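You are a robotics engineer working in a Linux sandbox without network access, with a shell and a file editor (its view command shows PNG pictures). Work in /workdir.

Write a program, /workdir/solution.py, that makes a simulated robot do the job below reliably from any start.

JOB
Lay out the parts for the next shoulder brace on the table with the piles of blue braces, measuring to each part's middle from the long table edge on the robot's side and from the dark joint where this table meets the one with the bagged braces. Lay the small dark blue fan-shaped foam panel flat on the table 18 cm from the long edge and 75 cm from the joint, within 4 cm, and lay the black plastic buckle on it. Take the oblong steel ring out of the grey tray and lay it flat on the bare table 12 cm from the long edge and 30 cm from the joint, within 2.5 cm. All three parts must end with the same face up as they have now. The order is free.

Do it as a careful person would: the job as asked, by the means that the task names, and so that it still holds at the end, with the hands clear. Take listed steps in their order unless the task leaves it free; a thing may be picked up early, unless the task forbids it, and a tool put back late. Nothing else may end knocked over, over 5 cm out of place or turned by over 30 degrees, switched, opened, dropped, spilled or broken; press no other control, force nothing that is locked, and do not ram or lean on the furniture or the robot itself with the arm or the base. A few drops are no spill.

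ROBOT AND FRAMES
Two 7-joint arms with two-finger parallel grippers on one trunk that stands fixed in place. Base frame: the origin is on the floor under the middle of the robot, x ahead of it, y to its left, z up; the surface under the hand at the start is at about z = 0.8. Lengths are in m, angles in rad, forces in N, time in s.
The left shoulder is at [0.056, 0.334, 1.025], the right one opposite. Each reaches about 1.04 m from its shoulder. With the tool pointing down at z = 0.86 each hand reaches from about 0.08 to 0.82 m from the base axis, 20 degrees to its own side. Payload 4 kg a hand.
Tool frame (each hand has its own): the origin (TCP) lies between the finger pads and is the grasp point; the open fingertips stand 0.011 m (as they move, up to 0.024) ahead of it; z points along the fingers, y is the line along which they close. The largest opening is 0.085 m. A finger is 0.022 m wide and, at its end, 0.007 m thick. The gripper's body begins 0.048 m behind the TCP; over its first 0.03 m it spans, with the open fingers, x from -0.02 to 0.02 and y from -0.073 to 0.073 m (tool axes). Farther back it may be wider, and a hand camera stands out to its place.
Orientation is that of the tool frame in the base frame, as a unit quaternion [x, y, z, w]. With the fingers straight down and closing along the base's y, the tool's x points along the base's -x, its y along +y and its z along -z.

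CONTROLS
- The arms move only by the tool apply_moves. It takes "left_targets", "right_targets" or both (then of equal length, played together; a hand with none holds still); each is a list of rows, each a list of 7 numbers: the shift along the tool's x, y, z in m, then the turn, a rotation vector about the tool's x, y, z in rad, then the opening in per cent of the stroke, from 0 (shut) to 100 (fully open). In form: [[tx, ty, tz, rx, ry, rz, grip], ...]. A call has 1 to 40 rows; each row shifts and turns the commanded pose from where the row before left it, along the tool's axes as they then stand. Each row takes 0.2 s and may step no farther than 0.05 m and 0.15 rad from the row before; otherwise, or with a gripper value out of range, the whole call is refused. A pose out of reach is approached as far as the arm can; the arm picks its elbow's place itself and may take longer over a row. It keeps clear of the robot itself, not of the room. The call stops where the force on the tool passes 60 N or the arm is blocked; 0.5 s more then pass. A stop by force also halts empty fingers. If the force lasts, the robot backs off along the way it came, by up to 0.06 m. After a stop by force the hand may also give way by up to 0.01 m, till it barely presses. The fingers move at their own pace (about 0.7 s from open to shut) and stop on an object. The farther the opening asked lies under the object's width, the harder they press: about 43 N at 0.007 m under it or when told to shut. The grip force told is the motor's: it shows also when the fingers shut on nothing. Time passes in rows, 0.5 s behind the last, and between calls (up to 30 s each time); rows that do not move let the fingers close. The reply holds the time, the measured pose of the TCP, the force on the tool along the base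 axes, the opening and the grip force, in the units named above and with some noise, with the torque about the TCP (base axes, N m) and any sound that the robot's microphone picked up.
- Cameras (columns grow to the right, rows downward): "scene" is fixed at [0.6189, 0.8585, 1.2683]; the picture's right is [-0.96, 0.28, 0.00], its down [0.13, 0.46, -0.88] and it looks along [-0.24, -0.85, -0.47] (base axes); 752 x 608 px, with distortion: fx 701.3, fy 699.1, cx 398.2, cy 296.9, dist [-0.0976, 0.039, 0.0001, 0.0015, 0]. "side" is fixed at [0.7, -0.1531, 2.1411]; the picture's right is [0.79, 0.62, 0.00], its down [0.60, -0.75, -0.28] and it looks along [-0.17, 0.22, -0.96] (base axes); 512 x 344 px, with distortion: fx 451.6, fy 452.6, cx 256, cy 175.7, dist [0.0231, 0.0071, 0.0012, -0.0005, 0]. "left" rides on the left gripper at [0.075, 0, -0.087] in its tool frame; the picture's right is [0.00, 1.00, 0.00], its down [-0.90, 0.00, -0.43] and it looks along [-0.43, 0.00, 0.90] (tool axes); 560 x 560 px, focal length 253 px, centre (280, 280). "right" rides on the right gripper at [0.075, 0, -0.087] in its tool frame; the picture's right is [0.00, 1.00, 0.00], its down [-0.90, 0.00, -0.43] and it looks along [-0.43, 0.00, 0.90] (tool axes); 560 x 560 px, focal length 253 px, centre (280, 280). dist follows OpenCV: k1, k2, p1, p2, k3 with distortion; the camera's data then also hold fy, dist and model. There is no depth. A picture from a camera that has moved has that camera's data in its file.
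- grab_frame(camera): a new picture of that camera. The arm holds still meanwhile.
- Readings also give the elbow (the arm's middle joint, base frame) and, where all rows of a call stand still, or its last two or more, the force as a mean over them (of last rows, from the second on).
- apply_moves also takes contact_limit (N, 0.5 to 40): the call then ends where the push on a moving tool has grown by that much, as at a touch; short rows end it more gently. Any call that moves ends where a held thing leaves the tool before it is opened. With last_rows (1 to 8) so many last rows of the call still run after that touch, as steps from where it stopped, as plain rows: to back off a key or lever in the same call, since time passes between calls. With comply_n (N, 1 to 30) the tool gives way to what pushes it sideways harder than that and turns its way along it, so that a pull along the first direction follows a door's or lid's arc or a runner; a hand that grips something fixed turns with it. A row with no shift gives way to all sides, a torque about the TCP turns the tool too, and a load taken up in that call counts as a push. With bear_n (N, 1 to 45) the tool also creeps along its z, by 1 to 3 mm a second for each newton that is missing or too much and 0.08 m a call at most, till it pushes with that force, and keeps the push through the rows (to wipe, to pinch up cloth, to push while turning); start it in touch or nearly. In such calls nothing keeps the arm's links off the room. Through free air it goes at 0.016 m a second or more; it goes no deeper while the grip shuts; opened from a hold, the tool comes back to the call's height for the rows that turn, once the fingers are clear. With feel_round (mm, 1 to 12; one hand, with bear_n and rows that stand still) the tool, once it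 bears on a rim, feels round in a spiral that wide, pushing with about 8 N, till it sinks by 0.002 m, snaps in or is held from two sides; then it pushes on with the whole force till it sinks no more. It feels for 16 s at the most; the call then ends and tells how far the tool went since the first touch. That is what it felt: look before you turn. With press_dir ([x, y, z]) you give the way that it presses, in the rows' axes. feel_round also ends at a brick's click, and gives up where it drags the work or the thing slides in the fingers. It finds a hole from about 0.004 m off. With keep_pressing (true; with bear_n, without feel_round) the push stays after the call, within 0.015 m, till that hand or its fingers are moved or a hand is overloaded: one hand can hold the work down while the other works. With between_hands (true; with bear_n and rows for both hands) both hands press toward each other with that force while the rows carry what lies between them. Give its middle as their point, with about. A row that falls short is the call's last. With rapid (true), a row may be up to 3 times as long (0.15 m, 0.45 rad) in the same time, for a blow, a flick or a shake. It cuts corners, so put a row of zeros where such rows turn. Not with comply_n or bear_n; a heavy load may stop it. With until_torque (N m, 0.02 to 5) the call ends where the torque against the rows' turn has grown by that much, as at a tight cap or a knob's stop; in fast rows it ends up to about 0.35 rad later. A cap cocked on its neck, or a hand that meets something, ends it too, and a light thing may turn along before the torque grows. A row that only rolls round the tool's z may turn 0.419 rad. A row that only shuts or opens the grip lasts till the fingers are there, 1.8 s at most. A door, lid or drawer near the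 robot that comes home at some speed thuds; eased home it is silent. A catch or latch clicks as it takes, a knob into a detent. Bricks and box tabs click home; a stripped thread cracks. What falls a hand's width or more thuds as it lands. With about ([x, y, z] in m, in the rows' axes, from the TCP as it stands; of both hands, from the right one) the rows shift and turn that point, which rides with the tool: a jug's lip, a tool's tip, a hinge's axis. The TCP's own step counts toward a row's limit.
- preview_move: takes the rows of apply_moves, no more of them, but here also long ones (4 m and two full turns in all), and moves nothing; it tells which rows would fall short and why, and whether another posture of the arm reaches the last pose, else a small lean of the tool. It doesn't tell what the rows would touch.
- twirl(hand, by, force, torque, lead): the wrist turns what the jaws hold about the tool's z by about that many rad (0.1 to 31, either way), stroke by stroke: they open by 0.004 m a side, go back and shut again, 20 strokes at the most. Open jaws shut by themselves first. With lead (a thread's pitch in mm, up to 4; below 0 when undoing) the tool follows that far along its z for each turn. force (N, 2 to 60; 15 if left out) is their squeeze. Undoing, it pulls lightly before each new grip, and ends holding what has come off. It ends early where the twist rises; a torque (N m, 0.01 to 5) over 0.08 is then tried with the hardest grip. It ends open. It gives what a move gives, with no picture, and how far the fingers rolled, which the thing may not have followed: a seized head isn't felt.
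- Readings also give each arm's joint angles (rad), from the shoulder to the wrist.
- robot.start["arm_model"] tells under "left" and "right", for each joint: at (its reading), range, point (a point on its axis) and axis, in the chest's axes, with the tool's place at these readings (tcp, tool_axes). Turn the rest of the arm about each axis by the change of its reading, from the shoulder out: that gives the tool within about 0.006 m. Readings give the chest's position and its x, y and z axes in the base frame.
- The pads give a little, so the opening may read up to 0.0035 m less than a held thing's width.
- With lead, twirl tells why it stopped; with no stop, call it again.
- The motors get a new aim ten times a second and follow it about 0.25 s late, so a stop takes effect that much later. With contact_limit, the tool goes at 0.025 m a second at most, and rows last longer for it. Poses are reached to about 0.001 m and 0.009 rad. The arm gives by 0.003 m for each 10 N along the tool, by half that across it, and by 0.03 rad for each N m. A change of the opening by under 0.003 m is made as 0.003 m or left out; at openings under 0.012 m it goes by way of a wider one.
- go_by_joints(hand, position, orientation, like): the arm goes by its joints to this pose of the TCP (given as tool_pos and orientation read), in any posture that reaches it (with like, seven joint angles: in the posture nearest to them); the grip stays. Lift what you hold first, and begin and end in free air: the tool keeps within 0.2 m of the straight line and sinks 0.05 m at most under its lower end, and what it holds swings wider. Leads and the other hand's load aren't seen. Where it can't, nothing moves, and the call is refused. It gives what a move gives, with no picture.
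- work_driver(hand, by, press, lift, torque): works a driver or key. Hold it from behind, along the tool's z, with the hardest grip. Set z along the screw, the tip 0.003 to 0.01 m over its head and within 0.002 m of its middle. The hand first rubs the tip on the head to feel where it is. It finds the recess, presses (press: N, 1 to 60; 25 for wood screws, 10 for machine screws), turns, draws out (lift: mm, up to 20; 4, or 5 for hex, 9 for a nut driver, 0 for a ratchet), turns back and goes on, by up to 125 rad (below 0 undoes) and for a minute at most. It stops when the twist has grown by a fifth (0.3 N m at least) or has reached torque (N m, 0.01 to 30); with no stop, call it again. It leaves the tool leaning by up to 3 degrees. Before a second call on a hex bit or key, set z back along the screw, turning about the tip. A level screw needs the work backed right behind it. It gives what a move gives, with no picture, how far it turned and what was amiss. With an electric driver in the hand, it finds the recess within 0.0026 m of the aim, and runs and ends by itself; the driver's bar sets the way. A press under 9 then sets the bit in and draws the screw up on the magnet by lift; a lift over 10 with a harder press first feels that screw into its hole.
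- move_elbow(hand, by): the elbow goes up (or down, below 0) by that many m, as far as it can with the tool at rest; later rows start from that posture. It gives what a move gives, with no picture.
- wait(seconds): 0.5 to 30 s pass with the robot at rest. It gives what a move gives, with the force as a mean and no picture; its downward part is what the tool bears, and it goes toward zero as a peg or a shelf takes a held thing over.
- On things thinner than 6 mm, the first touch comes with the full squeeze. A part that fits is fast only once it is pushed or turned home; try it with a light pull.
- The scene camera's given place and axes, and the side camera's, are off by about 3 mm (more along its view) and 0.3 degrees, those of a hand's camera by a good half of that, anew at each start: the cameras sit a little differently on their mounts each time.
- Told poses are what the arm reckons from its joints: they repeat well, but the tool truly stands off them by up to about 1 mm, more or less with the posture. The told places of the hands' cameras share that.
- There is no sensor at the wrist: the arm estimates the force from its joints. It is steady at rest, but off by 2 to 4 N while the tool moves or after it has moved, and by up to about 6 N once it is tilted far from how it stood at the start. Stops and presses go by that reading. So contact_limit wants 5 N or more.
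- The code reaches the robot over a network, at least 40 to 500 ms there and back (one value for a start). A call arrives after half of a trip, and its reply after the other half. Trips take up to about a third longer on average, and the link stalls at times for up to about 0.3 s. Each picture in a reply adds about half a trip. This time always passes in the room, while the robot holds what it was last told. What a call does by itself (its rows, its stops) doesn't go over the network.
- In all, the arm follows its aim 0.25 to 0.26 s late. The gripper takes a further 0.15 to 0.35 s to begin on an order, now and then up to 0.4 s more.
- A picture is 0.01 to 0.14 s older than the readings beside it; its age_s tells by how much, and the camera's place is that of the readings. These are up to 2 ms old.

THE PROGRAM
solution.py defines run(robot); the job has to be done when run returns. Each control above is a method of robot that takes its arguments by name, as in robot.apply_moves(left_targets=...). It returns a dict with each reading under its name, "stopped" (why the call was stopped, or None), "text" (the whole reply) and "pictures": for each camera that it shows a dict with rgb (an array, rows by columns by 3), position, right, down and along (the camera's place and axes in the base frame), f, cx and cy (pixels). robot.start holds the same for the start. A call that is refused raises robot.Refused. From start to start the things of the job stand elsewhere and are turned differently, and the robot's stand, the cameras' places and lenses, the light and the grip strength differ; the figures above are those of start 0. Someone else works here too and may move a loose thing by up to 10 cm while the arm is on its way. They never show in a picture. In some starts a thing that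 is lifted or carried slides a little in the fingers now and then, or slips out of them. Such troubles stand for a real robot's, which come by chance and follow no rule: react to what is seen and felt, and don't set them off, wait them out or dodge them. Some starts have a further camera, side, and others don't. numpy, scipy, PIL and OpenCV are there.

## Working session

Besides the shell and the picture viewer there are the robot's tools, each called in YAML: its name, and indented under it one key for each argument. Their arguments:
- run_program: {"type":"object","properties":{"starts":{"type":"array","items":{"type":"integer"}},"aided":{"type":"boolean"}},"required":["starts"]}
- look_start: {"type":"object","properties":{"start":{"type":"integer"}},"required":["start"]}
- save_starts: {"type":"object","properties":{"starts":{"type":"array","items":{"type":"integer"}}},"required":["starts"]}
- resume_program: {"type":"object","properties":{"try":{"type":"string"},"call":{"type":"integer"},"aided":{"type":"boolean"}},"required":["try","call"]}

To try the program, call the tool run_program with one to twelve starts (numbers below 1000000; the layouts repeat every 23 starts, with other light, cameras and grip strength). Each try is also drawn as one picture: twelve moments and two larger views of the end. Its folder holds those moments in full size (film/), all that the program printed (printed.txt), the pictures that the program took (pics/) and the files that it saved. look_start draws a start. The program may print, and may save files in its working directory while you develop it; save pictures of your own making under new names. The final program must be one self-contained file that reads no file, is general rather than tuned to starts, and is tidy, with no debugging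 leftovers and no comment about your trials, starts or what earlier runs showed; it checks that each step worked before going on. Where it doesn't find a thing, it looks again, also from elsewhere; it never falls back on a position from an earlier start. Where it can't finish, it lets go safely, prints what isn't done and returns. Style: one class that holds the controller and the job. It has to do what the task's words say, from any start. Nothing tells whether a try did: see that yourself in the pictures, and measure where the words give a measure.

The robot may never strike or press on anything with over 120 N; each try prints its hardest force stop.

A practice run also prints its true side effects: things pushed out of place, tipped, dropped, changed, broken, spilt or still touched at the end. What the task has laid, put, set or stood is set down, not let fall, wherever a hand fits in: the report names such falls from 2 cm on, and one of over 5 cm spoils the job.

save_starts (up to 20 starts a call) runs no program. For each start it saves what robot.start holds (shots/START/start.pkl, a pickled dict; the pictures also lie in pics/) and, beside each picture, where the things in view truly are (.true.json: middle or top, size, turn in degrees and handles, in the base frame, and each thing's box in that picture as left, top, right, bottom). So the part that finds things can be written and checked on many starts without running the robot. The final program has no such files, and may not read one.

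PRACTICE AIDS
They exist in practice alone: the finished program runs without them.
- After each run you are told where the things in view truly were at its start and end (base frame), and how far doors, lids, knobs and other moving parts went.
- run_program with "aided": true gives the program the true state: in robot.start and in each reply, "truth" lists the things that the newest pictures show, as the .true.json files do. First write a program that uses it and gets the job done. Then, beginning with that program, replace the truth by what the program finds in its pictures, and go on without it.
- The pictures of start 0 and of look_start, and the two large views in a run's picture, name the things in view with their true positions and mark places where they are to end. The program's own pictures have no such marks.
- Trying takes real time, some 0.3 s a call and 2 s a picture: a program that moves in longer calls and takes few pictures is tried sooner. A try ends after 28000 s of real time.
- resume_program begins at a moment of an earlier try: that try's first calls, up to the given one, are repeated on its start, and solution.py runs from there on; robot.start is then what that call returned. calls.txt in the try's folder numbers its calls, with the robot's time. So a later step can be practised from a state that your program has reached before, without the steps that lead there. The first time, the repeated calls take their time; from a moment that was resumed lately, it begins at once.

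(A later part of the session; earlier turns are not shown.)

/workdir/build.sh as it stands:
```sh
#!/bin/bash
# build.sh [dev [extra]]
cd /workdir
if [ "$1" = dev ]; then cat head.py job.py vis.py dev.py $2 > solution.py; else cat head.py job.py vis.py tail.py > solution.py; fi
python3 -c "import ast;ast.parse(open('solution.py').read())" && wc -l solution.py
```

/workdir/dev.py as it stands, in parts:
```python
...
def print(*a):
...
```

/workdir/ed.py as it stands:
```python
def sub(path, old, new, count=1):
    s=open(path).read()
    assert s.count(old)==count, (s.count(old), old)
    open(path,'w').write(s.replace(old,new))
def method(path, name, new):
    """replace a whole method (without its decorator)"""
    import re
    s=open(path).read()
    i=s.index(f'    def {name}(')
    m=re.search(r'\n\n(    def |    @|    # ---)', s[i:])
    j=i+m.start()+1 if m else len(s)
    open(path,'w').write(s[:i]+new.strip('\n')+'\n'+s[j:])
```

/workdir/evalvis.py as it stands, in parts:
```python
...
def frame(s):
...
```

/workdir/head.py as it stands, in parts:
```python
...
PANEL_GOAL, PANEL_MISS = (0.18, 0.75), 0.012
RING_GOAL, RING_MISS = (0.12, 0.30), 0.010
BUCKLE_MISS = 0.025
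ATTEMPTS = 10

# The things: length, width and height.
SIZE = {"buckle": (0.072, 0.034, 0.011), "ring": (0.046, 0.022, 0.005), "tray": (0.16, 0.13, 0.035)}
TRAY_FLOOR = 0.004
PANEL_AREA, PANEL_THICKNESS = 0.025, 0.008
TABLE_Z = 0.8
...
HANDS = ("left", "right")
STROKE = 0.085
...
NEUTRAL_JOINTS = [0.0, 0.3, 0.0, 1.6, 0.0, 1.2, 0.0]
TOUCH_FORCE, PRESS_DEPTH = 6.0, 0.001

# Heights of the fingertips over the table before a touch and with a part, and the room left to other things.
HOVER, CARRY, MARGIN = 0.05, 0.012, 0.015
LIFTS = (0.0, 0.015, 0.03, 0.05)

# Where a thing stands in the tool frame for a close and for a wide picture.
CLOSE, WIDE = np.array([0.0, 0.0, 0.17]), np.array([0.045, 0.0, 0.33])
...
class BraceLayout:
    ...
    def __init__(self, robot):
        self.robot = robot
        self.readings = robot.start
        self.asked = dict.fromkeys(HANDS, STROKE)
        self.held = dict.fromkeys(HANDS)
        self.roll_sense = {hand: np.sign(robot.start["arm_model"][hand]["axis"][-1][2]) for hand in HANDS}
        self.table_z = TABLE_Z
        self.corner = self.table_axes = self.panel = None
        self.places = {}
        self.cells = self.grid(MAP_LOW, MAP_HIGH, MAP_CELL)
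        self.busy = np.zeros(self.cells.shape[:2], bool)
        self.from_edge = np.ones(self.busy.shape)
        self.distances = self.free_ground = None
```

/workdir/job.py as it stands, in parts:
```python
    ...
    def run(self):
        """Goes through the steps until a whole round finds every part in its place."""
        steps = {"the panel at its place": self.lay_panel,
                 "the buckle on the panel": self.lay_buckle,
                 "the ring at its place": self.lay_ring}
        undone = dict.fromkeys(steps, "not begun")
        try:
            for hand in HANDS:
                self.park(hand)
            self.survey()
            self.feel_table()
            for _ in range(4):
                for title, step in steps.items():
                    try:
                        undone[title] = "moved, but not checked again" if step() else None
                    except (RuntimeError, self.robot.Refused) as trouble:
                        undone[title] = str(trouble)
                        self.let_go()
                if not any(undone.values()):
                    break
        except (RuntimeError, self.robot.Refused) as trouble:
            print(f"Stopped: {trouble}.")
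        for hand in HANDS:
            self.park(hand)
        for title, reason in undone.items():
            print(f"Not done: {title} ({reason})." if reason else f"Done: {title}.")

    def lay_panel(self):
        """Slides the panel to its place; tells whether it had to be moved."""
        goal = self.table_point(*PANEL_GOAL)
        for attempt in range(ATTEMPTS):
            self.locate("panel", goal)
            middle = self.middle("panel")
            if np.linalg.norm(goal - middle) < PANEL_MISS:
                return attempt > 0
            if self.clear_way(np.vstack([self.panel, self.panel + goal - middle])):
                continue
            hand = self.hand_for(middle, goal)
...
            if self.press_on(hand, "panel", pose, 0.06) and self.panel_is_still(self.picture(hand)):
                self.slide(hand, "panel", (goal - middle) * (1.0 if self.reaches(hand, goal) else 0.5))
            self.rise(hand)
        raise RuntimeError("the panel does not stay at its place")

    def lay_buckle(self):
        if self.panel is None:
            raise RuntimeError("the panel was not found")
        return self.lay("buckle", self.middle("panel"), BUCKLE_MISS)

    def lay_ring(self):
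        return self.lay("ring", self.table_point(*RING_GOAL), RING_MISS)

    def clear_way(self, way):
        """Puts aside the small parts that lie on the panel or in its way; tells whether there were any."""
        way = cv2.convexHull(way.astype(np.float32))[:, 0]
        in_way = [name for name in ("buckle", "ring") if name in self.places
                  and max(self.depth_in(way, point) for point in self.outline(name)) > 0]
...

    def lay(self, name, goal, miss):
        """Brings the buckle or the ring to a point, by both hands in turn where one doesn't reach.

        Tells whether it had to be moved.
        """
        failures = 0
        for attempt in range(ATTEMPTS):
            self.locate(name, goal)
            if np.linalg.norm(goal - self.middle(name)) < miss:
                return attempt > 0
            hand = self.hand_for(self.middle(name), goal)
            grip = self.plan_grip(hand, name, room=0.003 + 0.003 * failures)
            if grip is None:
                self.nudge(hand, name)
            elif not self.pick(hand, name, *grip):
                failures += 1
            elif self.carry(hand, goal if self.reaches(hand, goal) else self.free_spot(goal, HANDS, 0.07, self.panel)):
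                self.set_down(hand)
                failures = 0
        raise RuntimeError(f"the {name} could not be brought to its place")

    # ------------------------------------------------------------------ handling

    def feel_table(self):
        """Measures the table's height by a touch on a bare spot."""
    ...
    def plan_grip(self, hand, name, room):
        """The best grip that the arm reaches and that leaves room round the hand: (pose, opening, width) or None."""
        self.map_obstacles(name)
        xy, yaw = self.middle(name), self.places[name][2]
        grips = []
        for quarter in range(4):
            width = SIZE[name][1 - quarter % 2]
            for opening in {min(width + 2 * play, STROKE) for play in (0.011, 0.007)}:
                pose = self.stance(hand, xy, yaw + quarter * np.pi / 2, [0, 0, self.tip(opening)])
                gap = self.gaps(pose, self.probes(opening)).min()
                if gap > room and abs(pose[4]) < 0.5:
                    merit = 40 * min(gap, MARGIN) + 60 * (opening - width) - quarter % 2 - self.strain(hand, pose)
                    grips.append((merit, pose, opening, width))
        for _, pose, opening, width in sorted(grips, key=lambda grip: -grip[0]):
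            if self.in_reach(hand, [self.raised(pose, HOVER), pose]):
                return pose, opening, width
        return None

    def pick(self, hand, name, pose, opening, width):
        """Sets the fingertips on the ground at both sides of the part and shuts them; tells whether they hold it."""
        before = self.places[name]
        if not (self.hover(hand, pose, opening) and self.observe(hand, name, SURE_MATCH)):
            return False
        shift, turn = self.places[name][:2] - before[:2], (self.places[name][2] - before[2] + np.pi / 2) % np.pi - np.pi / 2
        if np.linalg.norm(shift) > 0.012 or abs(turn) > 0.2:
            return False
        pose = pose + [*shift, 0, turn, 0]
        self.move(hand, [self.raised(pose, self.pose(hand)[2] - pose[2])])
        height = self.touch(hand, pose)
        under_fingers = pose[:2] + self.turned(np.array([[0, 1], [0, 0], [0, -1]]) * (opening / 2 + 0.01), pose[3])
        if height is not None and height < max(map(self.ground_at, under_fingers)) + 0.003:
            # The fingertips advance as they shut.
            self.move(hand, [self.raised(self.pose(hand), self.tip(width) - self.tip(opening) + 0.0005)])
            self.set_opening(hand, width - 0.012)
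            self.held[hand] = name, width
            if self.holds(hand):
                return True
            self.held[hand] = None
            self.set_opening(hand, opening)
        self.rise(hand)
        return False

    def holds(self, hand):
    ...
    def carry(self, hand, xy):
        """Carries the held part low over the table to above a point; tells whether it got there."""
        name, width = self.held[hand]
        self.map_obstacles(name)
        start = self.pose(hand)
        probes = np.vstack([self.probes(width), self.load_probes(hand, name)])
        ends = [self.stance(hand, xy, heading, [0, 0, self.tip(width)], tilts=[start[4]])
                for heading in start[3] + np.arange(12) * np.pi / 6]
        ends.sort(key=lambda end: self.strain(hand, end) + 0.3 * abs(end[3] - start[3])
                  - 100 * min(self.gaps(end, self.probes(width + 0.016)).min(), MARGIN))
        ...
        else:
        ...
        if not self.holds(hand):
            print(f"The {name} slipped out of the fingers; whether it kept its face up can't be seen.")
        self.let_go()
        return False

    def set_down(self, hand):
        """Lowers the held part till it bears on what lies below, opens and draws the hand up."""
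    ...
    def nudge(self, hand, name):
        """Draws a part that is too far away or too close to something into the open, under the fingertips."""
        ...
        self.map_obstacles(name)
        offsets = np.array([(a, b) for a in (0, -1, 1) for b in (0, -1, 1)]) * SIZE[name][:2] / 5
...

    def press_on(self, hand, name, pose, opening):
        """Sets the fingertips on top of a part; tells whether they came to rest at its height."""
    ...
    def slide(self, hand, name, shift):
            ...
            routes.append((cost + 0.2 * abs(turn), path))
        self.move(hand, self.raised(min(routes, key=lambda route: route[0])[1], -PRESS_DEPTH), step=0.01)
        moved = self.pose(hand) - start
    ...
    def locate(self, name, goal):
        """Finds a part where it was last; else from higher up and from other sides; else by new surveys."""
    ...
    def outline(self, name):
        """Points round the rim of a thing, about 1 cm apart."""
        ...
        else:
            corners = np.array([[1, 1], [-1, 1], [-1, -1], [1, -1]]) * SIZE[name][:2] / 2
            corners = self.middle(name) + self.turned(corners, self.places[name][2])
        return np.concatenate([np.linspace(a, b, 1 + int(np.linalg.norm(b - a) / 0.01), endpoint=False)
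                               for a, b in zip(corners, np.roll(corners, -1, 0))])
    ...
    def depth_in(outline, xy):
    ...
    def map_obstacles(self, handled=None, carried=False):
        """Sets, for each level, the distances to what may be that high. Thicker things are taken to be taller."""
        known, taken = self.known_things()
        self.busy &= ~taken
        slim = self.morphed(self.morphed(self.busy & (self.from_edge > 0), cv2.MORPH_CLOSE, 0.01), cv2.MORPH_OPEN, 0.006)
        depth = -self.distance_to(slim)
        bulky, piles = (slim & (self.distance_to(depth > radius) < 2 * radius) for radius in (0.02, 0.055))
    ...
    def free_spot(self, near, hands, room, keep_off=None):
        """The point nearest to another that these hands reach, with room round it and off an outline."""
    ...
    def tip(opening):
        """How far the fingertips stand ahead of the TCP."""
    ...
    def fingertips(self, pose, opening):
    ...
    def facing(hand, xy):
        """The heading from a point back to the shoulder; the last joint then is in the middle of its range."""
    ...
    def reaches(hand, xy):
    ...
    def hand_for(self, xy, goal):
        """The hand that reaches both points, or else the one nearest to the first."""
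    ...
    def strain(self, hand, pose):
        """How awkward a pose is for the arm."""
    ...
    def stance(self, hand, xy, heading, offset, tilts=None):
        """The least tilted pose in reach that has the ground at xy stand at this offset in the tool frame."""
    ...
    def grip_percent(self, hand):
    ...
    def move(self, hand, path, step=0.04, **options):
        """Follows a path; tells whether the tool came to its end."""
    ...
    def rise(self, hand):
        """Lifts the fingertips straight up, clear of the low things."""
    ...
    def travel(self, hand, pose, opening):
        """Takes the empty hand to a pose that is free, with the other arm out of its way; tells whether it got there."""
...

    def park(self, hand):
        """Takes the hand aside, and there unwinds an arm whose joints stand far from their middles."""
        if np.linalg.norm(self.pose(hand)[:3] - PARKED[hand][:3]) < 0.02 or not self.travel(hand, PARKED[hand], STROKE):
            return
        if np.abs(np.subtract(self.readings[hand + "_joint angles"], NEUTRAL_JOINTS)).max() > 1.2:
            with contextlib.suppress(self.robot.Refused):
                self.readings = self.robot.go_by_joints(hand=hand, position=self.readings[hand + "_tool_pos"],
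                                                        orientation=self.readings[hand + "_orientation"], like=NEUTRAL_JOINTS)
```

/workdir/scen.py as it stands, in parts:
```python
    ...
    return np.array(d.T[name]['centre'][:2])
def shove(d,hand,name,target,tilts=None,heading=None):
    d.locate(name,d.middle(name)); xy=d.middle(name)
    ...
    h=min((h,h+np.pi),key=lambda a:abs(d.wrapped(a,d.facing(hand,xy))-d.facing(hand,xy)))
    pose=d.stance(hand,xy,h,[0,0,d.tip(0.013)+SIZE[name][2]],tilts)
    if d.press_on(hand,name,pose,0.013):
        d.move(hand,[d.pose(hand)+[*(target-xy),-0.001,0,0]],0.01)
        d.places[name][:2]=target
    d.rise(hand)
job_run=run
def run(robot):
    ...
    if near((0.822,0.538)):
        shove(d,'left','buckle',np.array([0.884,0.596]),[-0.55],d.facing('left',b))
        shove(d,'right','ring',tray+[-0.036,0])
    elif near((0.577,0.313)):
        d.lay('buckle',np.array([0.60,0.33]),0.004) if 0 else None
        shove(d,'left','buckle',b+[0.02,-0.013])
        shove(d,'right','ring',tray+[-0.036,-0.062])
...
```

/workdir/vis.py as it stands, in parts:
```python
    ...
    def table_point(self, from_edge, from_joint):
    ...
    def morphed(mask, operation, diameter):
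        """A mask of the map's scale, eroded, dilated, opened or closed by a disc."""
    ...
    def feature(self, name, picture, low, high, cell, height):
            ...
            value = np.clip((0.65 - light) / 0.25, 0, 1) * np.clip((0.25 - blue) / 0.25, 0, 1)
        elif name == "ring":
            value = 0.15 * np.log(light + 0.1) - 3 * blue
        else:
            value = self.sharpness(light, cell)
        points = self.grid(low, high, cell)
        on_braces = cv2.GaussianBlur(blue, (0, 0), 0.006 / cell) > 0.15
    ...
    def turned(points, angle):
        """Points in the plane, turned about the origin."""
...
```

```bash
cd /workdir && python3 - <<'E'
from ed import *
H,J='head.py','job.py'
sub(H,'TOUCH_FORCE, PRESS_DEPTH = 6.0, 0.001','TOUCH_FORCE = 6.0\nPRESS_DEPTH = {"panel": 0.0012, "buckle": 0.0025, "ring": 0.0025}')
sub(J,'-PRESS_DEPTH)','-PRESS_DEPTH[name])')
sub(J,'room=0.003 + 0.003 * failures','room=0.005 + 0.002 * failures')
sub(J,'merit = 40 * min(gap, MARGIN)','merit = 80 * min(gap, MARGIN)')
sub(J,'for b in (0, -1, 1)]) * SIZE[name][:2] / 5','for b in (0, -1, 1)]) * 0.008')
sub('scen.py','*(target-xy),-0.001,0,0','*(target-xy),-0.0025,0,0')
sub('scen.py','''    pose=d.stance(hand,xy,h,[0,0,d.tip(0.013)+SIZE[name][2]],tilts)
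    if d.press_on(hand,name,pose,0.013):
        d.move(hand,[d.pose(hand)+[*(target-xy),-0.0025,0,0]],0.01)
        d.places[name][:2]=target
    d.rise(hand)
''','''    back=np.sign(target-xy)*0.004 if name=='ring' else 0
    pose=d.stance(hand,xy-back,h,[0,0,d.tip(0.013)+SIZE[name][2]],tilts)
    ok=d.press_on(hand,name,pose,0.013)
    if ok:
        d.move(hand,[d.pose(hand)+[*(target-xy),-0.0025,0,0]],0.01)
        d.places[name][:2]=target
    d.rise(hand)
    if not ok and again: shove(d,hand,name,target,tilts,heading,False)
''')
sub('scen.py','tilts=None,heading=None):','tilts=None,heading=None,again=True):')
sub('scen.py','np.array([0.884,0.596]),[-0.55]','np.array([0.895,0.60]),[-0.62]')
sub('scen.py',"shove(d,'right','ring',tray+[-0.036,0])","shove(d,'right','ring',tray+[-0.037,0.063])")
sub('scen.py',"shove(d,'left','buckle',b+[0.02,-0.013])","shove(d,'left','buckle',np.array([0.60,0.302]))")
E
./build.sh dev scen.py
```

```text
996 solution.py
```

run_program:
  starts: [0,7,11]
  aided: true

```text
start 0: the program ran to its end; ended at 381 s after 137 calls; force stops 0; side effects: none; picture: runs/019_start0/film.png
truly, at the start (base frame, m): foam panel middle [0.481, 0.14, 0.805], turned 0.0 degrees; buckle middle [0.671, 0.338, 0.805], turned -69.0 degrees; strap ring middle [0.55, -0.28, 0.806], turned 0.0 degrees; marker pen middle [0.55, 0.31, 0.809], turned 0.0 degrees; empty grey tray middle [0.55, -0.28, 0.817], turned 0.0 degrees; blue date stamp middle [0.668, 0.191, 0.825], turned -42.0 degrees; pen middle [0.585, 0.52, 0.805], turned -17.0 degrees
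truly, at the end (base frame, m): foam panel middle [0.518, -0.057, 0.804]; buckle middle [0.529, -0.046, 0.814], turned -66.0 degrees; strap ring middle [0.471, 0.4, 0.802], turned 30.0 degrees; pen middle [0.585, 0.52, 0.805], turned -17.0 degrees; marker pen middle [0.55, 0.31, 0.809], turned 0.0 degrees
SET UP {'foam panel': [0.481, 0.14], 'buckle': [0.671, 0.338], 'strap ring': [0.558, -0.263], 'pen': [0.585, 0.52], 'marker pen': [0.55, 0.31]}
END t 380.6 cpu 50 corner [0.351 0.700] pics 31
FACES {'foam panel': None, 'buckle': 0, 'strap ring': 0}

start 7: the program ran to its end; ended at 409 s after 153 calls; force stops 0; side effects: none; picture: runs/019_start7/film.png
truly, at the start (base frame, m): foam panel middle [0.481, 0.09, 0.805], turned 0.0 degrees; buckle middle [0.822, 0.538, 0.805], turned 28.0 degrees; strap ring middle [0.55, -0.33, 0.806], turned 0.0 degrees; empty grey tray middle [0.55, -0.33, 0.817], turned 0.0 degrees; marker pen middle [0.55, 0.26, 0.809], turned 0.0 degrees; blue date stamp middle [0.668, 0.141, 0.825], turned -42.0 degrees; pen middle [0.585, 0.47, 0.805], turned -17.0 degrees
truly, at the end (base frame, m): foam panel middle [0.516, -0.104, 0.804]; buckle middle [0.527, -0.096, 0.814], turned 28.0 degrees; strap ring middle [0.472, 0.351, 0.802], turned 1.0 degrees; pen middle [0.585, 0.47, 0.805], turned -17.0 degrees; empty grey tray middle [0.549, -0.327, 0.817], turned 0.0 degrees
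SET UP {'foam panel': [0.481, 0.09], 'buckle': [0.876, 0.579], 'strap ring': [0.529, -0.29], 'pen': [0.585, 0.47], 'empty grey tray': [0.549, -0.327]}
The ring slipped out of the fingers; whether it kept its face up can't be seen.
END t 408.1 cpu 48 corner [0.352 0.651] pics 33
FACES {'foam panel': None, 'buckle': 0, 'strap ring': 0}

start 11: the program ran to its end; ended at 443 s after 170 calls; force stops 0; side effects: none; picture: runs/019_start11/film.png
truly, at the start (base frame, m): foam panel middle [0.531, 0.09, 0.805], turned 0.0 degrees; buckle middle [0.577, 0.313, 0.805], turned 157.0 degrees; strap ring middle [0.6, -0.33, 0.806], turned 0.0 degrees; marker pen middle [0.6, 0.26, 0.809], turned 0.0 degrees; pen middle [0.635, 0.47, 0.805], turned -17.0 degrees; blue date stamp middle [0.718, 0.141, 0.825], turned -42.0 degrees; empty grey tray middle [0.6, -0.33, 0.817], turned 0.0 degrees
truly, at the end (base frame, m): foam panel middle [0.568, -0.105, 0.804]; buckle middle [0.582, -0.097, 0.814], turned 156.0 degrees; strap ring middle [0.521, 0.351, 0.802], turned 39.0 degrees; pen middle [0.635, 0.47, 0.805], turned -17.0 degrees
SET UP {'foam panel': [0.531, 0.09], 'buckle': [0.591, 0.306], 'strap ring': [0.565, -0.39], 'pen': [0.635, 0.47]}
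END t 443.1 cpu 50 corner [0.402 0.650] pics 35
FACES {'foam panel': None, 'buckle': 0, 'strap ring': 0}
```

```bash
cd /workdir; for s in 0 7 11; do echo == $s; grep -E "touch|slid|nudge|slide|====|SHORT|PREVIEW|pick|plan_grip.*None" runs/019_start$s/trace.txt | cut -c1-125 | grep -v "panel" | sed -n '2,24p'; done
```

```text
== 0
112 touch right [0.546 -0.283 0.833 4.734 -0.000] -> 0.0096 F [0.3, -0.5, -0.4]
  slid; force [-0.5, -1.0, -0.1]
================ job
192 touch left [0.472 0.400 0.823 3.299 -0.000] -> -0.0003 F [-0.4, -0.7, 2.4]
209 touch left [0.496 0.132 0.827 2.710 -0.000] -> 0.0060 F [-0.9, 0.7, 3.9]
  slid; force [0.0, 3.4, 5.3]
253 touch left [0.673 0.337 0.820 1.985 0.000] -> 0.0001 F [-0.7, 0.0, 4.2]
256 pick left buckle [0.672 0.337 0.820 1.941 -0.000] 0.0560 0.0340 -> True w 0.034
264 touch left [0.529 -0.048 0.831 1.984 -0.006] -> 0.0075 F [-1.0, 0.7, 4.6]
297 touch right [0.559 -0.263 0.826 3.164 0.000] -> 0.0046 F [0.7, -1.7, 0.6]
300 pick right ring [0.559 -0.263 0.826 3.164 -0.000] 0.0440 0.0220 -> True w 0.0221
309 touch right [0.443 0.206 0.824 3.686 -0.001] -> 0.0008 F [-0.1, -2.1, 1.1]
338 touch left [0.444 0.204 0.822 3.665 0.000] -> 0.0001 F [-0.8, 1.5, 2.8]
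340 pick left ring [0.445 0.206 0.822 3.709 -0.000] 0.0440 0.0220 -> True w 0.0221
346 touch left [0.471 0.400 0.824 3.662 0.000] -> 0.0004 F [-0.1, -0.1, 3.5]
== 7
103 touch left [0.804 0.533 0.835 3.402 -0.620] -> 0.0110 F [0.6, -0.4, 1.5]
  slid; force [-1.3, -1.0, 4.6]
130 touch right [0.553 -0.335 0.833 4.690 -0.000] -> 0.0089 F [-1.5, -0.5, 2.0]
  slid; force [-0.3, -2.2, 6.6]
================ job
209 touch left [0.472 0.350 0.823 3.180 -0.000] -> -0.0002 F [0.5, 0.3, 2.6]
225 touch left [0.495 0.081 0.827 2.618 -0.000] -> 0.0066 F [-0.2, 0.3, 4.1]
  slid; force [-0.9, 2.8, 4.2]
258 plan_grip left buckle -> None
268 touch left [0.863 0.574 0.837 3.430 -0.450] -> 0.0112 F [1.7, -0.3, 2.6]
  slid; force [3.0, 0.4, 3.6]
274 slide left buckle [-0.186 -0.050] -> None
276 nudge left buckle -> None
291 touch left [0.713 0.535 0.820 3.621 0.000] -> 0.0004 F [-0.7, 1.7, 3.0]
293 pick left buckle [0.714 0.535 0.820 3.599 -0.000] 0.0560 0.0340 -> True w 0.034
302 touch left [0.529 -0.095 0.831 3.622 0.001] -> 0.0121 F [-0.8, 0.3, 4.6]
334 touch right [0.527 -0.290 0.826 3.120 0.000] -> 0.0039 F [-0.5, -0.5, 2.1]
336 pick right ring [0.528 -0.291 0.826 3.098 -0.000] 0.0440 0.0220 -> True w 0.0221
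SHORT right [0.442 0.198 0.836 3.118 0.000] [0.435 0.064 0.835 3.118 -0.000] stopped in row 15 (right hand): the held thing l
367 touch left [0.433 0.019 0.822 3.164 0.000] -> 0.0003 F [-0.4, 0.8, 2.4]
369 pick left ring [0.433 0.019 0.822 3.120 -0.000] 0.0440 0.0220 -> True w 0.0221
375 touch left [0.472 0.351 0.824 3.166 0.000] -> 0.0007 F [0.4, 0.6, 2.9]
== 11
99 touch left [0.577 0.313 0.835 4.320 -0.000] -> 0.0110 F [-1.5, 1.3, 3.5]
  slid; force [-3.8, 0.9, 7.2]
124 touch right [0.604 -0.328 0.833 4.690 -0.000] -> None F [0.8, 0.0, 1.5]
143 touch right [0.591 -0.381 0.833 1.658 -0.000] -> 0.0096 F [0.2, 0.5, 0.2]
  slid; force [2.0, 1.1, 3.9]
================ job
220 touch left [0.506 0.360 0.823 3.199 -0.000] -> -0.0005 F [-0.8, -1.0, 2.4]
237 touch left [0.545 0.081 0.827 2.663 -0.000] -> 0.0057 F [-0.8, -1.4, 3.3]
  slid; force [-1.7, 3.8, 4.4]
271 plan_grip left buckle -> None
279 touch left [0.591 0.306 0.835 3.090 -0.000] -> 0.0106 F [-0.2, 0.0, 3.3]
  slid; force [-2.3, -2.9, 6.6]
283 slide left buckle [0.029 0.056] -> None
284 nudge left buckle -> None
298 touch left [0.618 0.354 0.819 2.749 0.000] -> -0.0003 F [-0.2, 0.8, 3.2]
300 pick left buckle [0.619 0.355 0.819 2.727 -0.000] 0.0560 0.0340 -> True w 0.034
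309 touch left [0.580 -0.098 0.831 2.749 -0.003] -> 0.0077 F [0.4, -0.3, 3.5]
329 plan_grip right ring -> None
341 touch right [0.566 -0.392 0.833 1.658 -0.000] -> 0.0095 F [0.4, -0.2, -0.7]
  slid; force [1.6, -1.8, 3.6]
344 slide right ring [0.014 0.058] -> None
346 nudge right ring -> None
364 touch right [0.581 -0.333 0.826 3.294 0.000] -> 0.0045 F [0.5, -0.6, -0.6]
```

```bash
cd /workdir && python3 - <<'E'
from ed import *
H,J='head.py','job.py'
sub(H,'''        self.places = {}
''','''        self.places = {}
        self.slipped = set()
''')
sub(H,'''ATTEMPTS = 10
''','''ATTEMPTS, ROUNDS = 10, 4
''')
sub(H,'''TRAY_FLOOR = 0.004
''','''CORNERS = np.array([[1, 1], [-1, 1], [-1, -1], [1, -1]])
TRAY_FLOOR = 0.004
''')
sub(J,'''            corners = np.array([[1, 1], [-1, 1], [-1, -1], [1, -1]]) * SIZE[name][:2] / 2
            corners = self.middle(name) + self.turned(corners, self.places[name][2])
''','''            corners = self.middle(name) + self.turned(CORNERS * SIZE[name][:2] / 2, self.places[name][2])
''')
sub(J,'for _ in range(4):\n                for title','for _ in range(ROUNDS):\n                for title')
sub(J,'''        except (RuntimeError, self.robot.Refused) as trouble:
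            print(f"Stopped: {trouble}.")
''','''        except Exception as trouble:
            print(f"Stopped: {trouble}.")
            self.let_go()
''')
sub(J,'''if self.clear_way(np.vstack([self.panel, self.panel + goal - middle])):''','''if self.clear_way(np.vstack([self.panel, self.panel + goal - middle]), ("buckle", "ring")):''')
method(J,'lay_buckle','''
    def lay_buckle(self):
        """Lays the buckle on the middle of the panel, once that is at its place."""
        middle = self.middle("panel")
        if middle is None or np.linalg.norm(self.table_point(*PANEL_GOAL) - middle) > 2 * PANEL_MISS:
            raise RuntimeError("the panel is not at its place")
        return self.lay("buckle", middle, BUCKLE_MISS)
''')
method(J,'lay_ring','''
    def lay_ring(self):
        """Lays the ring on the bare table at its place."""
        goal = self.table_point(*RING_GOAL)
        self.clear_way(goal + CORNERS * SIZE["ring"][0], ("buckle",))
        return self.lay("ring", goal, RING_MISS)
''')
method(J,'clear_way','''
    def clear_way(self, way, names):
        """Puts aside those of the named parts that lie between some points; tells whether there were any."""
        way = cv2.convexHull(way.astype(np.float32))[:, 0]
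        in_way = [name for name in names
                  if name in self.places and max(self.depth_in(way, point) for point in self.outline(name)) > 0]
        for name in in_way:
            self.lay(name, self.free_spot(self.middle(name), HANDS, 0.06, way), 0.02)
        return bool(in_way)
''')
method(J,'lay','''
    def lay(self, name, goal, miss):
        """Brings the buckle or the ring to a point, by both hands in turn where one doesn't reach.

        A part that slipped out is taken up and set down again. Tells whether it had to be moved.
        """
        failures = 0
        for attempt in range(ATTEMPTS):
            self.locate(name, goal)
            if np.linalg.norm(goal - self.middle(name)) < miss and name not in self.slipped:
                return attempt > 0
            hand = self.hand_for(self.middle(name), goal)
            grip = self.plan_grip(hand, name, room=0.005 + 0.002 * failures)
            if grip is None:
                self.nudge(hand, name)
            elif self.pick(hand, name, *grip):
                failures = 0
                spot = goal if self.reaches(hand, goal) else self.free_spot(goal, HANDS, 0.07, self.panel)
                if self.carry(hand, spot):
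                    self.set_down(hand)
            else:
                failures += 1
        raise RuntimeError(f"the {name} could not be brought to its place")
''')
sub(J,'''            print(f"The {name} slipped out of the fingers; whether it kept its face up can't be seen.")
''','''            self.slipped.add(name)
            print(f"The {name} slipped out of the fingers; which face it landed on is not checked.")
''')
sub(J,'''        self.held[hand] = None
        self.rise(hand)

    def let_go''','''        self.held[hand] = None
        self.slipped.discard(name)
        self.rise(hand)

    def let_go''')
E
./build.sh; awk 'length>120{print FILENAME":"FNR": "$0}' head.py job.py vis.py
```

```text
894 solution.py
job.py:132:         shift, turn = self.places[name][:2] - before[:2], (self.places[name][2] - before[2] + np.pi / 2) % np.pi - np.pi / 2
job.py:206:         headings = [yaw + np.pi / 2, yaw - np.pi / 2] if name == "ring" else self.facing(hand, xy) + 0.4 * np.arange(-6, 7)
job.py:209:         poses.sort(key=lambda pose: self.strain(hand, pose) + 50 * np.linalg.norm(self.fingertips(pose, opening)[:2] - xy)
job.py:248:         """Looks over the table from high up: finds its edge and joint, maps it and notes where the things seem to be."""
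job.py:253:                     self.travel(hand, np.array([x + shift[0], y + shift[1], self.table_z + WIDE[2], np.pi, tilt]), STROKE)
job.py:316:         wrong = np.where(outside < 0, ~dark & (self.from_edge > 0.004), navy) & seen & (np.abs(outside) > 0.008) & (outside < 0.1)
job.py:365:         return known, np.any([distance < (0.025 if name == "tray" else 0.009) for name, distance in known.items()], axis=0)
job.py:384:         slim = self.morphed(self.morphed(self.busy & (self.from_edge > 0), cv2.MORPH_CLOSE, 0.01), cv2.MORPH_OPEN, 0.006)
job.py:390:         self.distances = np.array([*map(self.distance_to, (slim | walls, bulky | walls, bulky, piles)), np.ones(slim.shape)])
job.py:471:         body = [(0, 0, -0.05, 0.04), (-0.035, 0, -0.08, 0.03), (0.075, 0, -0.08, 0.03), (0, 0, -0.16, 0.05), (0, 0, -0.25, 0.055)]
job.py:516:             cost = (np.linalg.norm(np.diff(path[:, :2], axis=0), axis=1).sum() + 0.1 * crowding.min(0).sum() + lift.sum()
job.py:536:         return [[*frame.inv().apply(shift).tolist(), *(frame.inv() * after).as_rotvec().tolist(), self.grip_percent(hand)]
job.py:566:         self.move(hand, [point for point in path if point[2] < self.pose(hand)[2]] or path[-1:], 0.004, contact_limit=TOUCH_FORCE)
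job.py:578:         """Takes the empty hand to a pose that is free, with the other arm out of its way; tells whether it got there."""
job.py:596:         self.move(hand, [pose + [0.02 * np.cos(facing), 0.02 * np.sin(facing), 0, np.clip(facing - pose[3], -0.4, 0.4), 0]])
job.py:608:                                                         orientation=self.readings[hand + "_orientation"], like=NEUTRAL_JOINTS)
vis.py:99:         weight = np.maximum(grooves - 0.7 * grooves.max(), 0) * (np.abs(np.arange(len(grooves)) - grooves.argmax()) < 10)
vis.py:130:         """What sets a thing's rim off from its ground (blackness, a warm sheen or a sharp edge), and where it may lie."""
```

```bash
cd /workdir && python3 - <<'E'
from ed import *
H,J,V='head.py','job.py','vis.py'
sub(J,'''        shift, turn = self.places[name][:2] - before[:2], (self.places[name][2] - before[2] + np.pi / 2) % np.pi - np.pi / 2
''','''        shift = self.middle(name) - before[:2]
        turn = (self.places[name][2] - before[2] + np.pi / 2) % np.pi - np.pi / 2
''')
sub(J,'''        headings = [yaw + np.pi / 2, yaw - np.pi / 2] if name == "ring" else self.facing(hand, xy) + 0.4 * np.arange(-6, 7)
''','''        if name == "ring":
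            headings = [yaw + np.pi / 2, yaw - np.pi / 2]  # each fingertip then spans both long bars
        else:
            headings = self.facing(hand, xy) + 0.4 * np.arange(-6, 7)
''')
sub(J,'''        poses.sort(key=lambda pose: self.strain(hand, pose) + 50 * np.linalg.norm(self.fingertips(pose, opening)[:2] - xy)
''','''        poses.sort(key=lambda pose: self.strain(hand, pose)
                   + 50 * np.linalg.norm(self.fingertips(pose, opening)[:2] - xy)
''')
sub(J,'"""Looks over the table from high up: finds its edge and joint, maps it and notes where the things seem to be."""','"""Looks over the table from high up: finds its edge and joint, maps it and notes where the things are."""')
sub(J,'''                    self.travel(hand, np.array([x + shift[0], y + shift[1], self.table_z + WIDE[2], np.pi, tilt]), STROKE)
''','''                    view = np.array([x + shift[0], y + shift[1], self.table_z + WIDE[2], np.pi, tilt])
                    self.travel(hand, view, STROKE)
''')
sub(J,'''        wrong = np.where(outside < 0, ~dark & (self.from_edge > 0.004), navy) & seen & (np.abs(outside) > 0.008) & (outside < 0.1)
''','''        judged = seen & (np.abs(outside) > 0.008) & (outside < 0.1)
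        wrong = judged & np.where(outside < 0, ~dark & (self.from_edge > 0.004), navy)
''')
sub(J,'''        return known, np.any([distance < (0.025 if name == "tray" else 0.009) for name, distance in known.items()], axis=0)
''','''        taken = [distance < (0.025 if name == "tray" else 0.009) for name, distance in known.items()]
        return known, np.any(taken, axis=0)
''')
sub(J,'''        slim = self.morphed(self.morphed(self.busy & (self.from_edge > 0), cv2.MORPH_CLOSE, 0.01), cv2.MORPH_OPEN, 0.006)
''','''        slim = self.morphed(self.busy & (self.from_edge > 0), cv2.MORPH_CLOSE, 0.01)
        slim = self.morphed(slim, cv2.MORPH_OPEN, 0.006)
''')
sub(J,'''        self.distances = np.array([*map(self.distance_to, (slim | walls, bulky | walls, bulky, piles)), np.ones(slim.shape)])
''','''        layers = (slim | walls, bulky | walls, bulky, piles)
        self.distances = np.array([*map(self.distance_to, layers), np.ones(slim.shape)])
''')
sub(J,'''        """Sets, for each level, the distances to what may be that high. Thicker things are taken to be taller."""
''','''        """Sets, for each level, the distances to what may be that high. Thicker things are taken to be taller.

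        The handled part doesn't count, and the panel only for a part that is carried.
        """
''')
sub(J,'''        body = [(0, 0, -0.05, 0.04), (-0.035, 0, -0.08, 0.03), (0.075, 0, -0.08, 0.03), (0, 0, -0.16, 0.05), (0, 0, -0.25, 0.055)]
''','''        body = [(0, 0, -0.05, 0.04), (-0.035, 0, -0.08, 0.03), (0.075, 0, -0.08, 0.03),
                (0, 0, -0.16, 0.05), (0, 0, -0.25, 0.055)]
''')
sub(J,'''            cost = (np.linalg.norm(np.diff(path[:, :2], axis=0), axis=1).sum() + 0.1 * crowding.min(0).sum() + lift.sum()
''','''            length = np.linalg.norm(np.diff(path[:, :2], axis=0), axis=1).sum()
            cost = (length + 0.1 * crowding.min(0).sum() + lift.sum()
''')
sub(J,'''        return [[*frame.inv().apply(shift).tolist(), *(frame.inv() * after).as_rotvec().tolist(), self.grip_percent(hand)]
''','''        grip = self.grip_percent(hand)
        return [[*frame.inv().apply(shift).tolist(), *(frame.inv() * after).as_rotvec().tolist(), grip]
''')
sub(J,'''        self.move(hand, [point for point in path if point[2] < self.pose(hand)[2]] or path[-1:], 0.004, contact_limit=TOUCH_FORCE)
''','''        below = [point for point in path if point[2] < self.pose(hand)[2]]
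        self.move(hand, below or path[-1:], step=0.004, contact_limit=TOUCH_FORCE)
''')
sub(J,'"""Takes the empty hand to a pose that is free, with the other arm out of its way; tells whether it got there."""','"""Takes the empty hand to a free pose, with the other arm out of its way; tells whether it got there."""')
sub(J,'''        self.move(hand, [pose + [0.02 * np.cos(facing), 0.02 * np.sin(facing), 0, np.clip(facing - pose[3], -0.4, 0.4), 0]])
''','''        turn = np.clip(facing - pose[3], -0.4, 0.4)
        self.move(hand, [pose + [0.02 * np.cos(facing), 0.02 * np.sin(facing), 0, turn, 0]])
''')
method(J,'park','''
    def park(self, hand):
        """Takes the hand aside, and there unwinds an arm whose joints stand far from their middles."""
        if np.linalg.norm(self.pose(hand)[:3] - PARKED[hand][:3]) < 0.02 or not self.travel(hand, PARKED[hand], STROKE):
            return
        if np.abs(np.subtract(self.readings[hand + "_joint angles"], NEUTRAL_JOINTS)).max() > 1.2:
            position, orientation = self.readings[hand + "_tool_pos"], self.readings[hand + "_orientation"]
            with contextlib.suppress(self.robot.Refused):
                self.readings = self.robot.go_by_joints(hand=hand, position=position, orientation=orientation,
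                                                        like=NEUTRAL_JOINTS)
''')
sub(V,'''        weight = np.maximum(grooves - 0.7 * grooves.max(), 0) * (np.abs(np.arange(len(grooves)) - grooves.argmax()) < 10)
        on_joint = low + cell * np.array([light.shape[0] / 2, weight @ np.arange(len(grooves)) / weight.sum()])
''','''        cols = np.arange(len(grooves))
        weight = np.maximum(grooves - 0.7 * grooves.max(), 0) * (np.abs(cols - grooves.argmax()) < 10)
        on_joint = low + cell * np.array([light.shape[0] / 2, weight @ cols / weight.sum()])
''')
sub(V,'"""What sets a thing\'s rim off from its ground (blackness, a warm sheen or a sharp edge), and where it may lie."""','"""What sets a thing\'s rim off from its ground (blackness, a warm sheen, a sharp edge), and where it may lie."""')
sub(H,'''# Heights of the fingertips over the table before a touch and with a part, and the room left to other things.
HOVER, CARRY, MARGIN = 0.05, 0.012, 0.015
LIFTS = (0.0, 0.015, 0.03, 0.05)
''','''# Heights of the fingertips over the table before a touch and with a part, and the room left to other things.
# Parts are carried too low to turn over in a fall, and lifted by one of these steps only to pass over something.
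HOVER, CARRY, MARGIN = 0.05, 0.012, 0.015
LIFTS = (0.0, 0.015, 0.03, 0.05)
''')
sub(H,'''PRESS_DEPTH =''','''# How much deeper than the first touch the fingertips press to slide a thing.
PRESS_DEPTH =''')
sub(H,'TOUCH_FORCE = 6.0\n','TOUCH_FORCE = 6.0\n\n')
E
./build.sh; awk 'length>120{print FILENAME":"FNR": "length}' solution.py; python3 -m pyflakes solution.py 2>/dev/null; for c in $(grep -oE "^[A-Z_, ]+ =" head.py | tr -d '=,' ); do n=$(grep -cw $c solution.py); [ $n -lt 2 ] && echo unused $c; done; for m in $(grep -oP "def \K\w+" solution.py); do n=$(grep -cw $m solution.py); [ $n -lt 2 ] && echo unused $m; done; sed -n 1,300p solution.py
```

```text
917 solution.py
unused __init__
"""Lays out the foam panel, the buckle and the steel ring for the next shoulder brace.

Everything is found in the hand cameras' pictures, rectified onto the table top.
The floppy panel is slid to its place under two fingertips, so that it stays flat and
face up. The buckle and the ring are gripped from above and set down by touch.

A tool pose is [x, y, z, heading, tilt]: heading is the way the hand camera looks, and
tilt leans the fingers that way. A thing's place is [x, y, yaw].
"""
import contextlib

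import cv2
import numpy as np
from scipy import ndimage
from scipy.spatial.transform import Rotation

# The job: distance from the long edge, distance from the joint, and the miss that is accepted.
PANEL_GOAL, PANEL_MISS = (0.18, 0.75), 0.012
RING_GOAL, RING_MISS = (0.12, 0.30), 0.010
BUCKLE_MISS = 0.025
ATTEMPTS, ROUNDS = 10, 4

# The things: length, width and height.
SIZE = {"buckle": (0.072, 0.034, 0.011), "ring": (0.046, 0.022, 0.005), "tray": (0.16, 0.13, 0.035)}
CORNERS = np.array([[1, 1], [-1, 1], [-1, -1], [1, -1]])
TRAY_FLOOR = 0.004
PANEL_AREA, PANEL_THICKNESS = 0.025, 0.008
TABLE_Z = 0.8
TRIM = 0.02  # the shiny strip along the table's edges

# Their rims as seen from above: length and width along the rim's middle, its height, the lengths of the
# pieces that are tested, the offsets to the ground they stand out from, a fair contrast and the search cell.
RIM = {
    "buckle": dict(size=(0.068, 0.028), rise=0.006, piece=0.020, beside=(0.008,), contrast=0.5, cell=0.002),
    "ring": dict(size=(0.0415, 0.0175), rise=0.003, piece=0.011, beside=(-0.004, 0.004), contrast=0.06, cell=0.0012),
    "tray": dict(size=(0.152, 0.122), rise=0.035, piece=0.040, beside=(0.010,), contrast=0.08, cell=0.002),
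}
LIKELY_MATCH, SURE_MATCH = 0.28, 0.42

# The map of the table, and the heights that it tells apart: slim things, the tray, bulky things, piles.
MAP_LOW, MAP_HIGH, MAP_CELL = np.array([0.2, -0.8]), np.array([1.1, 1.0]), 0.002
LEVELS = np.array([0.022, 0.038, 0.056, 0.30])

# The robot.
HANDS = ("left", "right")
STROKE = 0.085
WRIST_TO_TCP, SHOULDER_TO_WRIST, UPRIGHT_REACH = 0.31, 0.72, 0.695
SHOULDER = {"left": np.array([0.056, 0.334, 1.025]), "right": np.array([0.056, -0.334, 1.025])}
PARKED = {"left": np.array([0.37, 0.58, 1.12, np.pi, 0.0]), "right": np.array([0.37, -0.58, 1.12, np.pi, 0.0])}
NEUTRAL_JOINTS = [0.0, 0.3, 0.0, 1.6, 0.0, 1.2, 0.0]
TOUCH_FORCE = 6.0

# How much deeper than the first touch the fingertips press to slide a thing.
PRESS_DEPTH = {"panel": 0.0012, "buckle": 0.0025, "ring": 0.0025}

# Heights of the fingertips over the table before a touch and with a part, and the room left to other things.
# Parts are carried too low to turn over in a fall, and lifted by one of these steps only to pass over something.
HOVER, CARRY, MARGIN = 0.05, 0.012, 0.015
LIFTS = (0.0, 0.015, 0.03, 0.05)

# Where a thing stands in the tool frame for a close and for a wide picture.
CLOSE, WIDE = np.array([0.0, 0.0, 0.17]), np.array([0.045, 0.0, 0.33])
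# Headings to look from, counted from the middle of the wrist's range.
TWISTS = (0.0, 1.1, -1.1, 2.2)

# Views that together cover what the hands reach (x, y, tilt), and the shifts by which they are repeated.
SURVEY = {"right": ((0.45, -0.08, 0.0), (0.65, -0.12, -0.25), (0.65, -0.38, -0.25), (0.45, -0.36, 0.0)),
          "left": ((0.45, 0.20, 0.0), (0.65, 0.20, -0.25), (0.65, 0.52, -0.25), (0.45, 0.52, 0.0))}
SURVEY_SHIFTS = ((0.0, 0.0), (-0.06, 0.10), (-0.03, -0.10))


class BraceLayout:
    """The controller and the job."""

    def __init__(self, robot):
        self.robot = robot
        self.readings = robot.start
        self.asked = dict.fromkeys(HANDS, STROKE)
        self.held = dict.fromkeys(HANDS)
        self.roll_sense = {hand: np.sign(robot.start["arm_model"][hand]["axis"][-1][2]) for hand in HANDS}
        self.table_z = TABLE_Z
        self.corner = self.table_axes = self.panel = None
        self.places = {}
        self.slipped = set()
        self.cells = self.grid(MAP_LOW, MAP_HIGH, MAP_CELL)
        self.busy = np.zeros(self.cells.shape[:2], bool)
        self.from_edge = np.ones(self.busy.shape)
        self.distances = self.free_ground = None

    # ------------------------------------------------------------------ the job

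    def run(self):
        """Goes through the steps until a whole round finds every part in its place."""
        steps = {"the panel at its place": self.lay_panel,
                 "the buckle on the panel": self.lay_buckle,
                 "the ring at its place": self.lay_ring}
        undone = dict.fromkeys(steps, "not begun")
        try:
            for hand in HANDS:
                self.park(hand)
            self.survey()
            self.feel_table()
            for _ in range(ROUNDS):
                for title, step in steps.items():
                    try:
                        undone[title] = "moved, but not checked again" if step() else None
                    except (RuntimeError, self.robot.Refused) as trouble:
                        undone[title] = str(trouble)
                        self.let_go()
                if not any(undone.values()):
                    break
        except Exception as trouble:
            print(f"Stopped: {trouble}.")
            self.let_go()
        for hand in HANDS:
            self.park(hand)
        for title, reason in undone.items():
            print(f"Not done: {title} ({reason})." if reason else f"Done: {title}.")

    def lay_panel(self):
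        """Slides the panel to its place; tells whether it had to be moved."""
        goal = self.table_point(*PANEL_GOAL)
        for attempt in range(ATTEMPTS):
            self.locate("panel", goal)
            middle = self.middle("panel")
            if np.linalg.norm(goal - middle) < PANEL_MISS:
                return attempt > 0
            if self.clear_way(np.vstack([self.panel, self.panel + goal - middle]), ("buckle", "ring")):
                continue
            hand = self.hand_for(middle, goal)
            pose = self.stance(hand, middle, self.facing(hand, middle), [0, 0, self.tip(0.06)])
            if self.press_on(hand, "panel", pose, 0.06) and self.panel_is_still(self.picture(hand)):
                self.slide(hand, "panel", (goal - middle) * (1.0 if self.reaches(hand, goal) else 0.5))
            self.rise(hand)
        raise RuntimeError("the panel does not stay at its place")

    def lay_buckle(self):
        """Lays the buckle on the middle of the panel, once that is at its place."""
        middle = self.middle("panel")
        if middle is None or np.linalg.norm(self.table_point(*PANEL_GOAL) - middle) > 2 * PANEL_MISS:
            raise RuntimeError("the panel is not at its place")
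        return self.lay("buckle", middle, BUCKLE_MISS)

    def lay_ring(self):
        """Lays the ring on the bare table at its place."""
        goal = self.table_point(*RING_GOAL)
        self.clear_way(goal + CORNERS * SIZE["ring"][0], ("buckle",))
        return self.lay("ring", goal, RING_MISS)

    def clear_way(self, way, names):
        """Puts aside those of the named parts that lie between some points; tells whether there were any."""
        way = cv2.convexHull(way.astype(np.float32))[:, 0]
        in_way = [name for name in names
                  if name in self.places and max(self.depth_in(way, point) for point in self.outline(name)) > 0]
        for name in in_way:
            self.lay(name, self.free_spot(self.middle(name), HANDS, 0.06, way), 0.02)
        return bool(in_way)

    def lay(self, name, goal, miss):
        """Brings the buckle or the ring to a point, by both hands in turn where one doesn't reach.

        A part that slipped out is taken up and set down again. Tells whether it had to be moved.
        """
        failures = 0
        for attempt in range(ATTEMPTS):
            self.locate(name, goal)
            if np.linalg.norm(goal - self.middle(name)) < miss and name not in self.slipped:
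                return attempt > 0
            hand = self.hand_for(self.middle(name), goal)
            grip = self.plan_grip(hand, name, room=0.005 + 0.002 * failures)
            if grip is None:
                self.nudge(hand, name)
            elif self.pick(hand, name, *grip):
                failures = 0
                spot = goal if self.reaches(hand, goal) else self.free_spot(goal, HANDS, 0.07, self.panel)
                if self.carry(hand, spot):
                    self.set_down(hand)
            else:
                failures += 1
        raise RuntimeError(f"the {name} could not be brought to its place")

    # ------------------------------------------------------------------ handling

    def feel_table(self):
        """Measures the table's height by a touch on a bare spot."""
        hand, opening = "left", 0.04
        spot = self.free_spot(self.table_point(*RING_GOAL), [hand], 0.06, self.panel)
        pose = self.stance(hand, spot, self.facing(hand, spot), [0, 0, self.tip(opening)])
        height = self.touch(hand, pose, beyond=0.03) if self.hover(hand, pose, opening) else None
        self.rise(hand)
        if height is None:
            raise RuntimeError("the table top was not felt")
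        self.table_z += height
        if abs(height) > 0.003:
            self.survey()

    def plan_grip(self, hand, name, room):
        """The best grip that the arm reaches and that leaves room round the hand: (pose, opening, width) or None."""
        self.map_obstacles(name)
        xy, yaw = self.middle(name), self.places[name][2]
        grips = []
        for quarter in range(4):
            width = SIZE[name][1 - quarter % 2]
            for opening in {min(width + 2 * play, STROKE) for play in (0.011, 0.007)}:
                pose = self.stance(hand, xy, yaw + quarter * np.pi / 2, [0, 0, self.tip(opening)])
                gap = self.gaps(pose, self.probes(opening)).min()
                if gap > room and abs(pose[4]) < 0.5:
                    merit = 80 * min(gap, MARGIN) + 60 * (opening - width) - quarter % 2 - self.strain(hand, pose)
                    grips.append((merit, pose, opening, width))
        for _, pose, opening, width in sorted(grips, key=lambda grip: -grip[0]):
            if self.in_reach(hand, [self.raised(pose, HOVER), pose]):
                return pose, opening, width
        return None

    def pick(self, hand, name, pose, opening, width):
        """Sets the fingertips on the ground at both sides of the part and shuts them; tells whether they hold it."""
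        before = self.places[name]
        if not (self.hover(hand, pose, opening) and self.observe(hand, name, SURE_MATCH)):
            return False
        shift = self.middle(name) - before[:2]
        turn = (self.places[name][2] - before[2] + np.pi / 2) % np.pi - np.pi / 2
        if np.linalg.norm(shift) > 0.012 or abs(turn) > 0.2:
            return False
        pose = pose + [*shift, 0, turn, 0]
        self.move(hand, [self.raised(pose, self.pose(hand)[2] - pose[2])])
        height = self.touch(hand, pose)
        under_fingers = pose[:2] + self.turned(np.array([[0, 1], [0, 0], [0, -1]]) * (opening / 2 + 0.01), pose[3])
        if height is not None and height < max(map(self.ground_at, under_fingers)) + 0.003:
            # The fingertips advance as they shut.
            self.move(hand, [self.raised(self.pose(hand), self.tip(width) - self.tip(opening) + 0.0005)])
            self.set_opening(hand, width - 0.012)
            self.held[hand] = name, width
            if self.holds(hand):
                return True
            self.held[hand] = None
            self.set_opening(hand, opening)
        self.rise(hand)
        return False

    def holds(self, hand):
        return -0.006 < self.readings[hand + "_width"] - self.held[hand][1] < 0.004

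    def carry(self, hand, xy):
        """Carries the held part low over the table to above a point; tells whether it got there."""
        name, width = self.held[hand]
        self.map_obstacles(name)
        start = self.pose(hand)
        probes = np.vstack([self.probes(width), self.load_probes(hand, name)])
        ends = [self.stance(hand, xy, heading, [0, 0, self.tip(width)], tilts=[start[4]])
                for heading in start[3] + np.arange(12) * np.pi / 6]
        ends.sort(key=lambda end: self.strain(hand, end) + 0.3 * abs(end[3] - start[3])
                  - 100 * min(self.gaps(end, self.probes(width + 0.016)).min(), MARGIN))
        self.map_obstacles(name, carried=True)
        for end in ends:
            over = [self.raised(pose, CARRY - self.tip_height(pose, width)) for pose in (start, end)]
            _, path = self.route(hand, *over, probes, loaded=True)
            if self.in_reach(hand, [*path[::4], end]):
                break
        else:
            raise RuntimeError(f"the {hand} hand does not reach the {name}'s place")
        arrived = self.move(hand, [*path[:-1:2], path[-1]], step=0.045)
        self.places[name] = np.array([*self.fingertips(self.pose(hand), width)[:2], self.pose(hand)[3]])
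        if arrived and self.holds(hand):
            return True
        if not self.holds(hand):
            self.slipped.add(name)
            print(f"The {name} slipped out of the fingers; which face it landed on is not checked.")
        self.let_go()
        return False

    def set_down(self, hand):
        """Lowers the held part till it bears on what lies below, opens and draws the hand up."""
        name, width = self.held[hand]
        pose = self.pose(hand)
        self.touch(hand, self.raised(pose, self.ground_at(self.middle(name)) - self.tip_height(pose, width)))
        self.set_opening(hand, min(width + 0.016, STROKE))
        self.held[hand] = None
        self.slipped.discard(name)
        self.rise(hand)

    def let_go(self):
        """Sets down what a hand still holds, and lifts the hands clear."""
        for hand in HANDS:
            if self.held[hand] and self.readings[hand + "_width"] > self.asked[hand] + 0.003:
                self.set_down(hand)
            self.held[hand] = None
            self.rise(hand)

    def nudge(self, hand, name):
        """Draws a part that is too far away or too close to something into the open, under the fingertips."""
        xy, yaw, opening = self.middle(name), self.places[name][2], 0.013
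        shift = self.free_spot(xy, [hand], 0.045) - xy
        self.map_obstacles(name)
        offsets = np.array([(a, b) for a in (0, -1, 1) for b in (0, -1, 1)]) * 0.008
        if name == "ring":
            headings = [yaw + np.pi / 2, yaw - np.pi / 2]  # each fingertip then spans both long bars
        else:
            headings = self.facing(hand, xy) + 0.4 * np.arange(-6, 7)
        poses = [self.stance(hand, xy + offset, heading, [0, 0, self.tip(opening) + SIZE[name][2]])
                 for offset in self.turned(offsets, yaw) for heading in headings]
```

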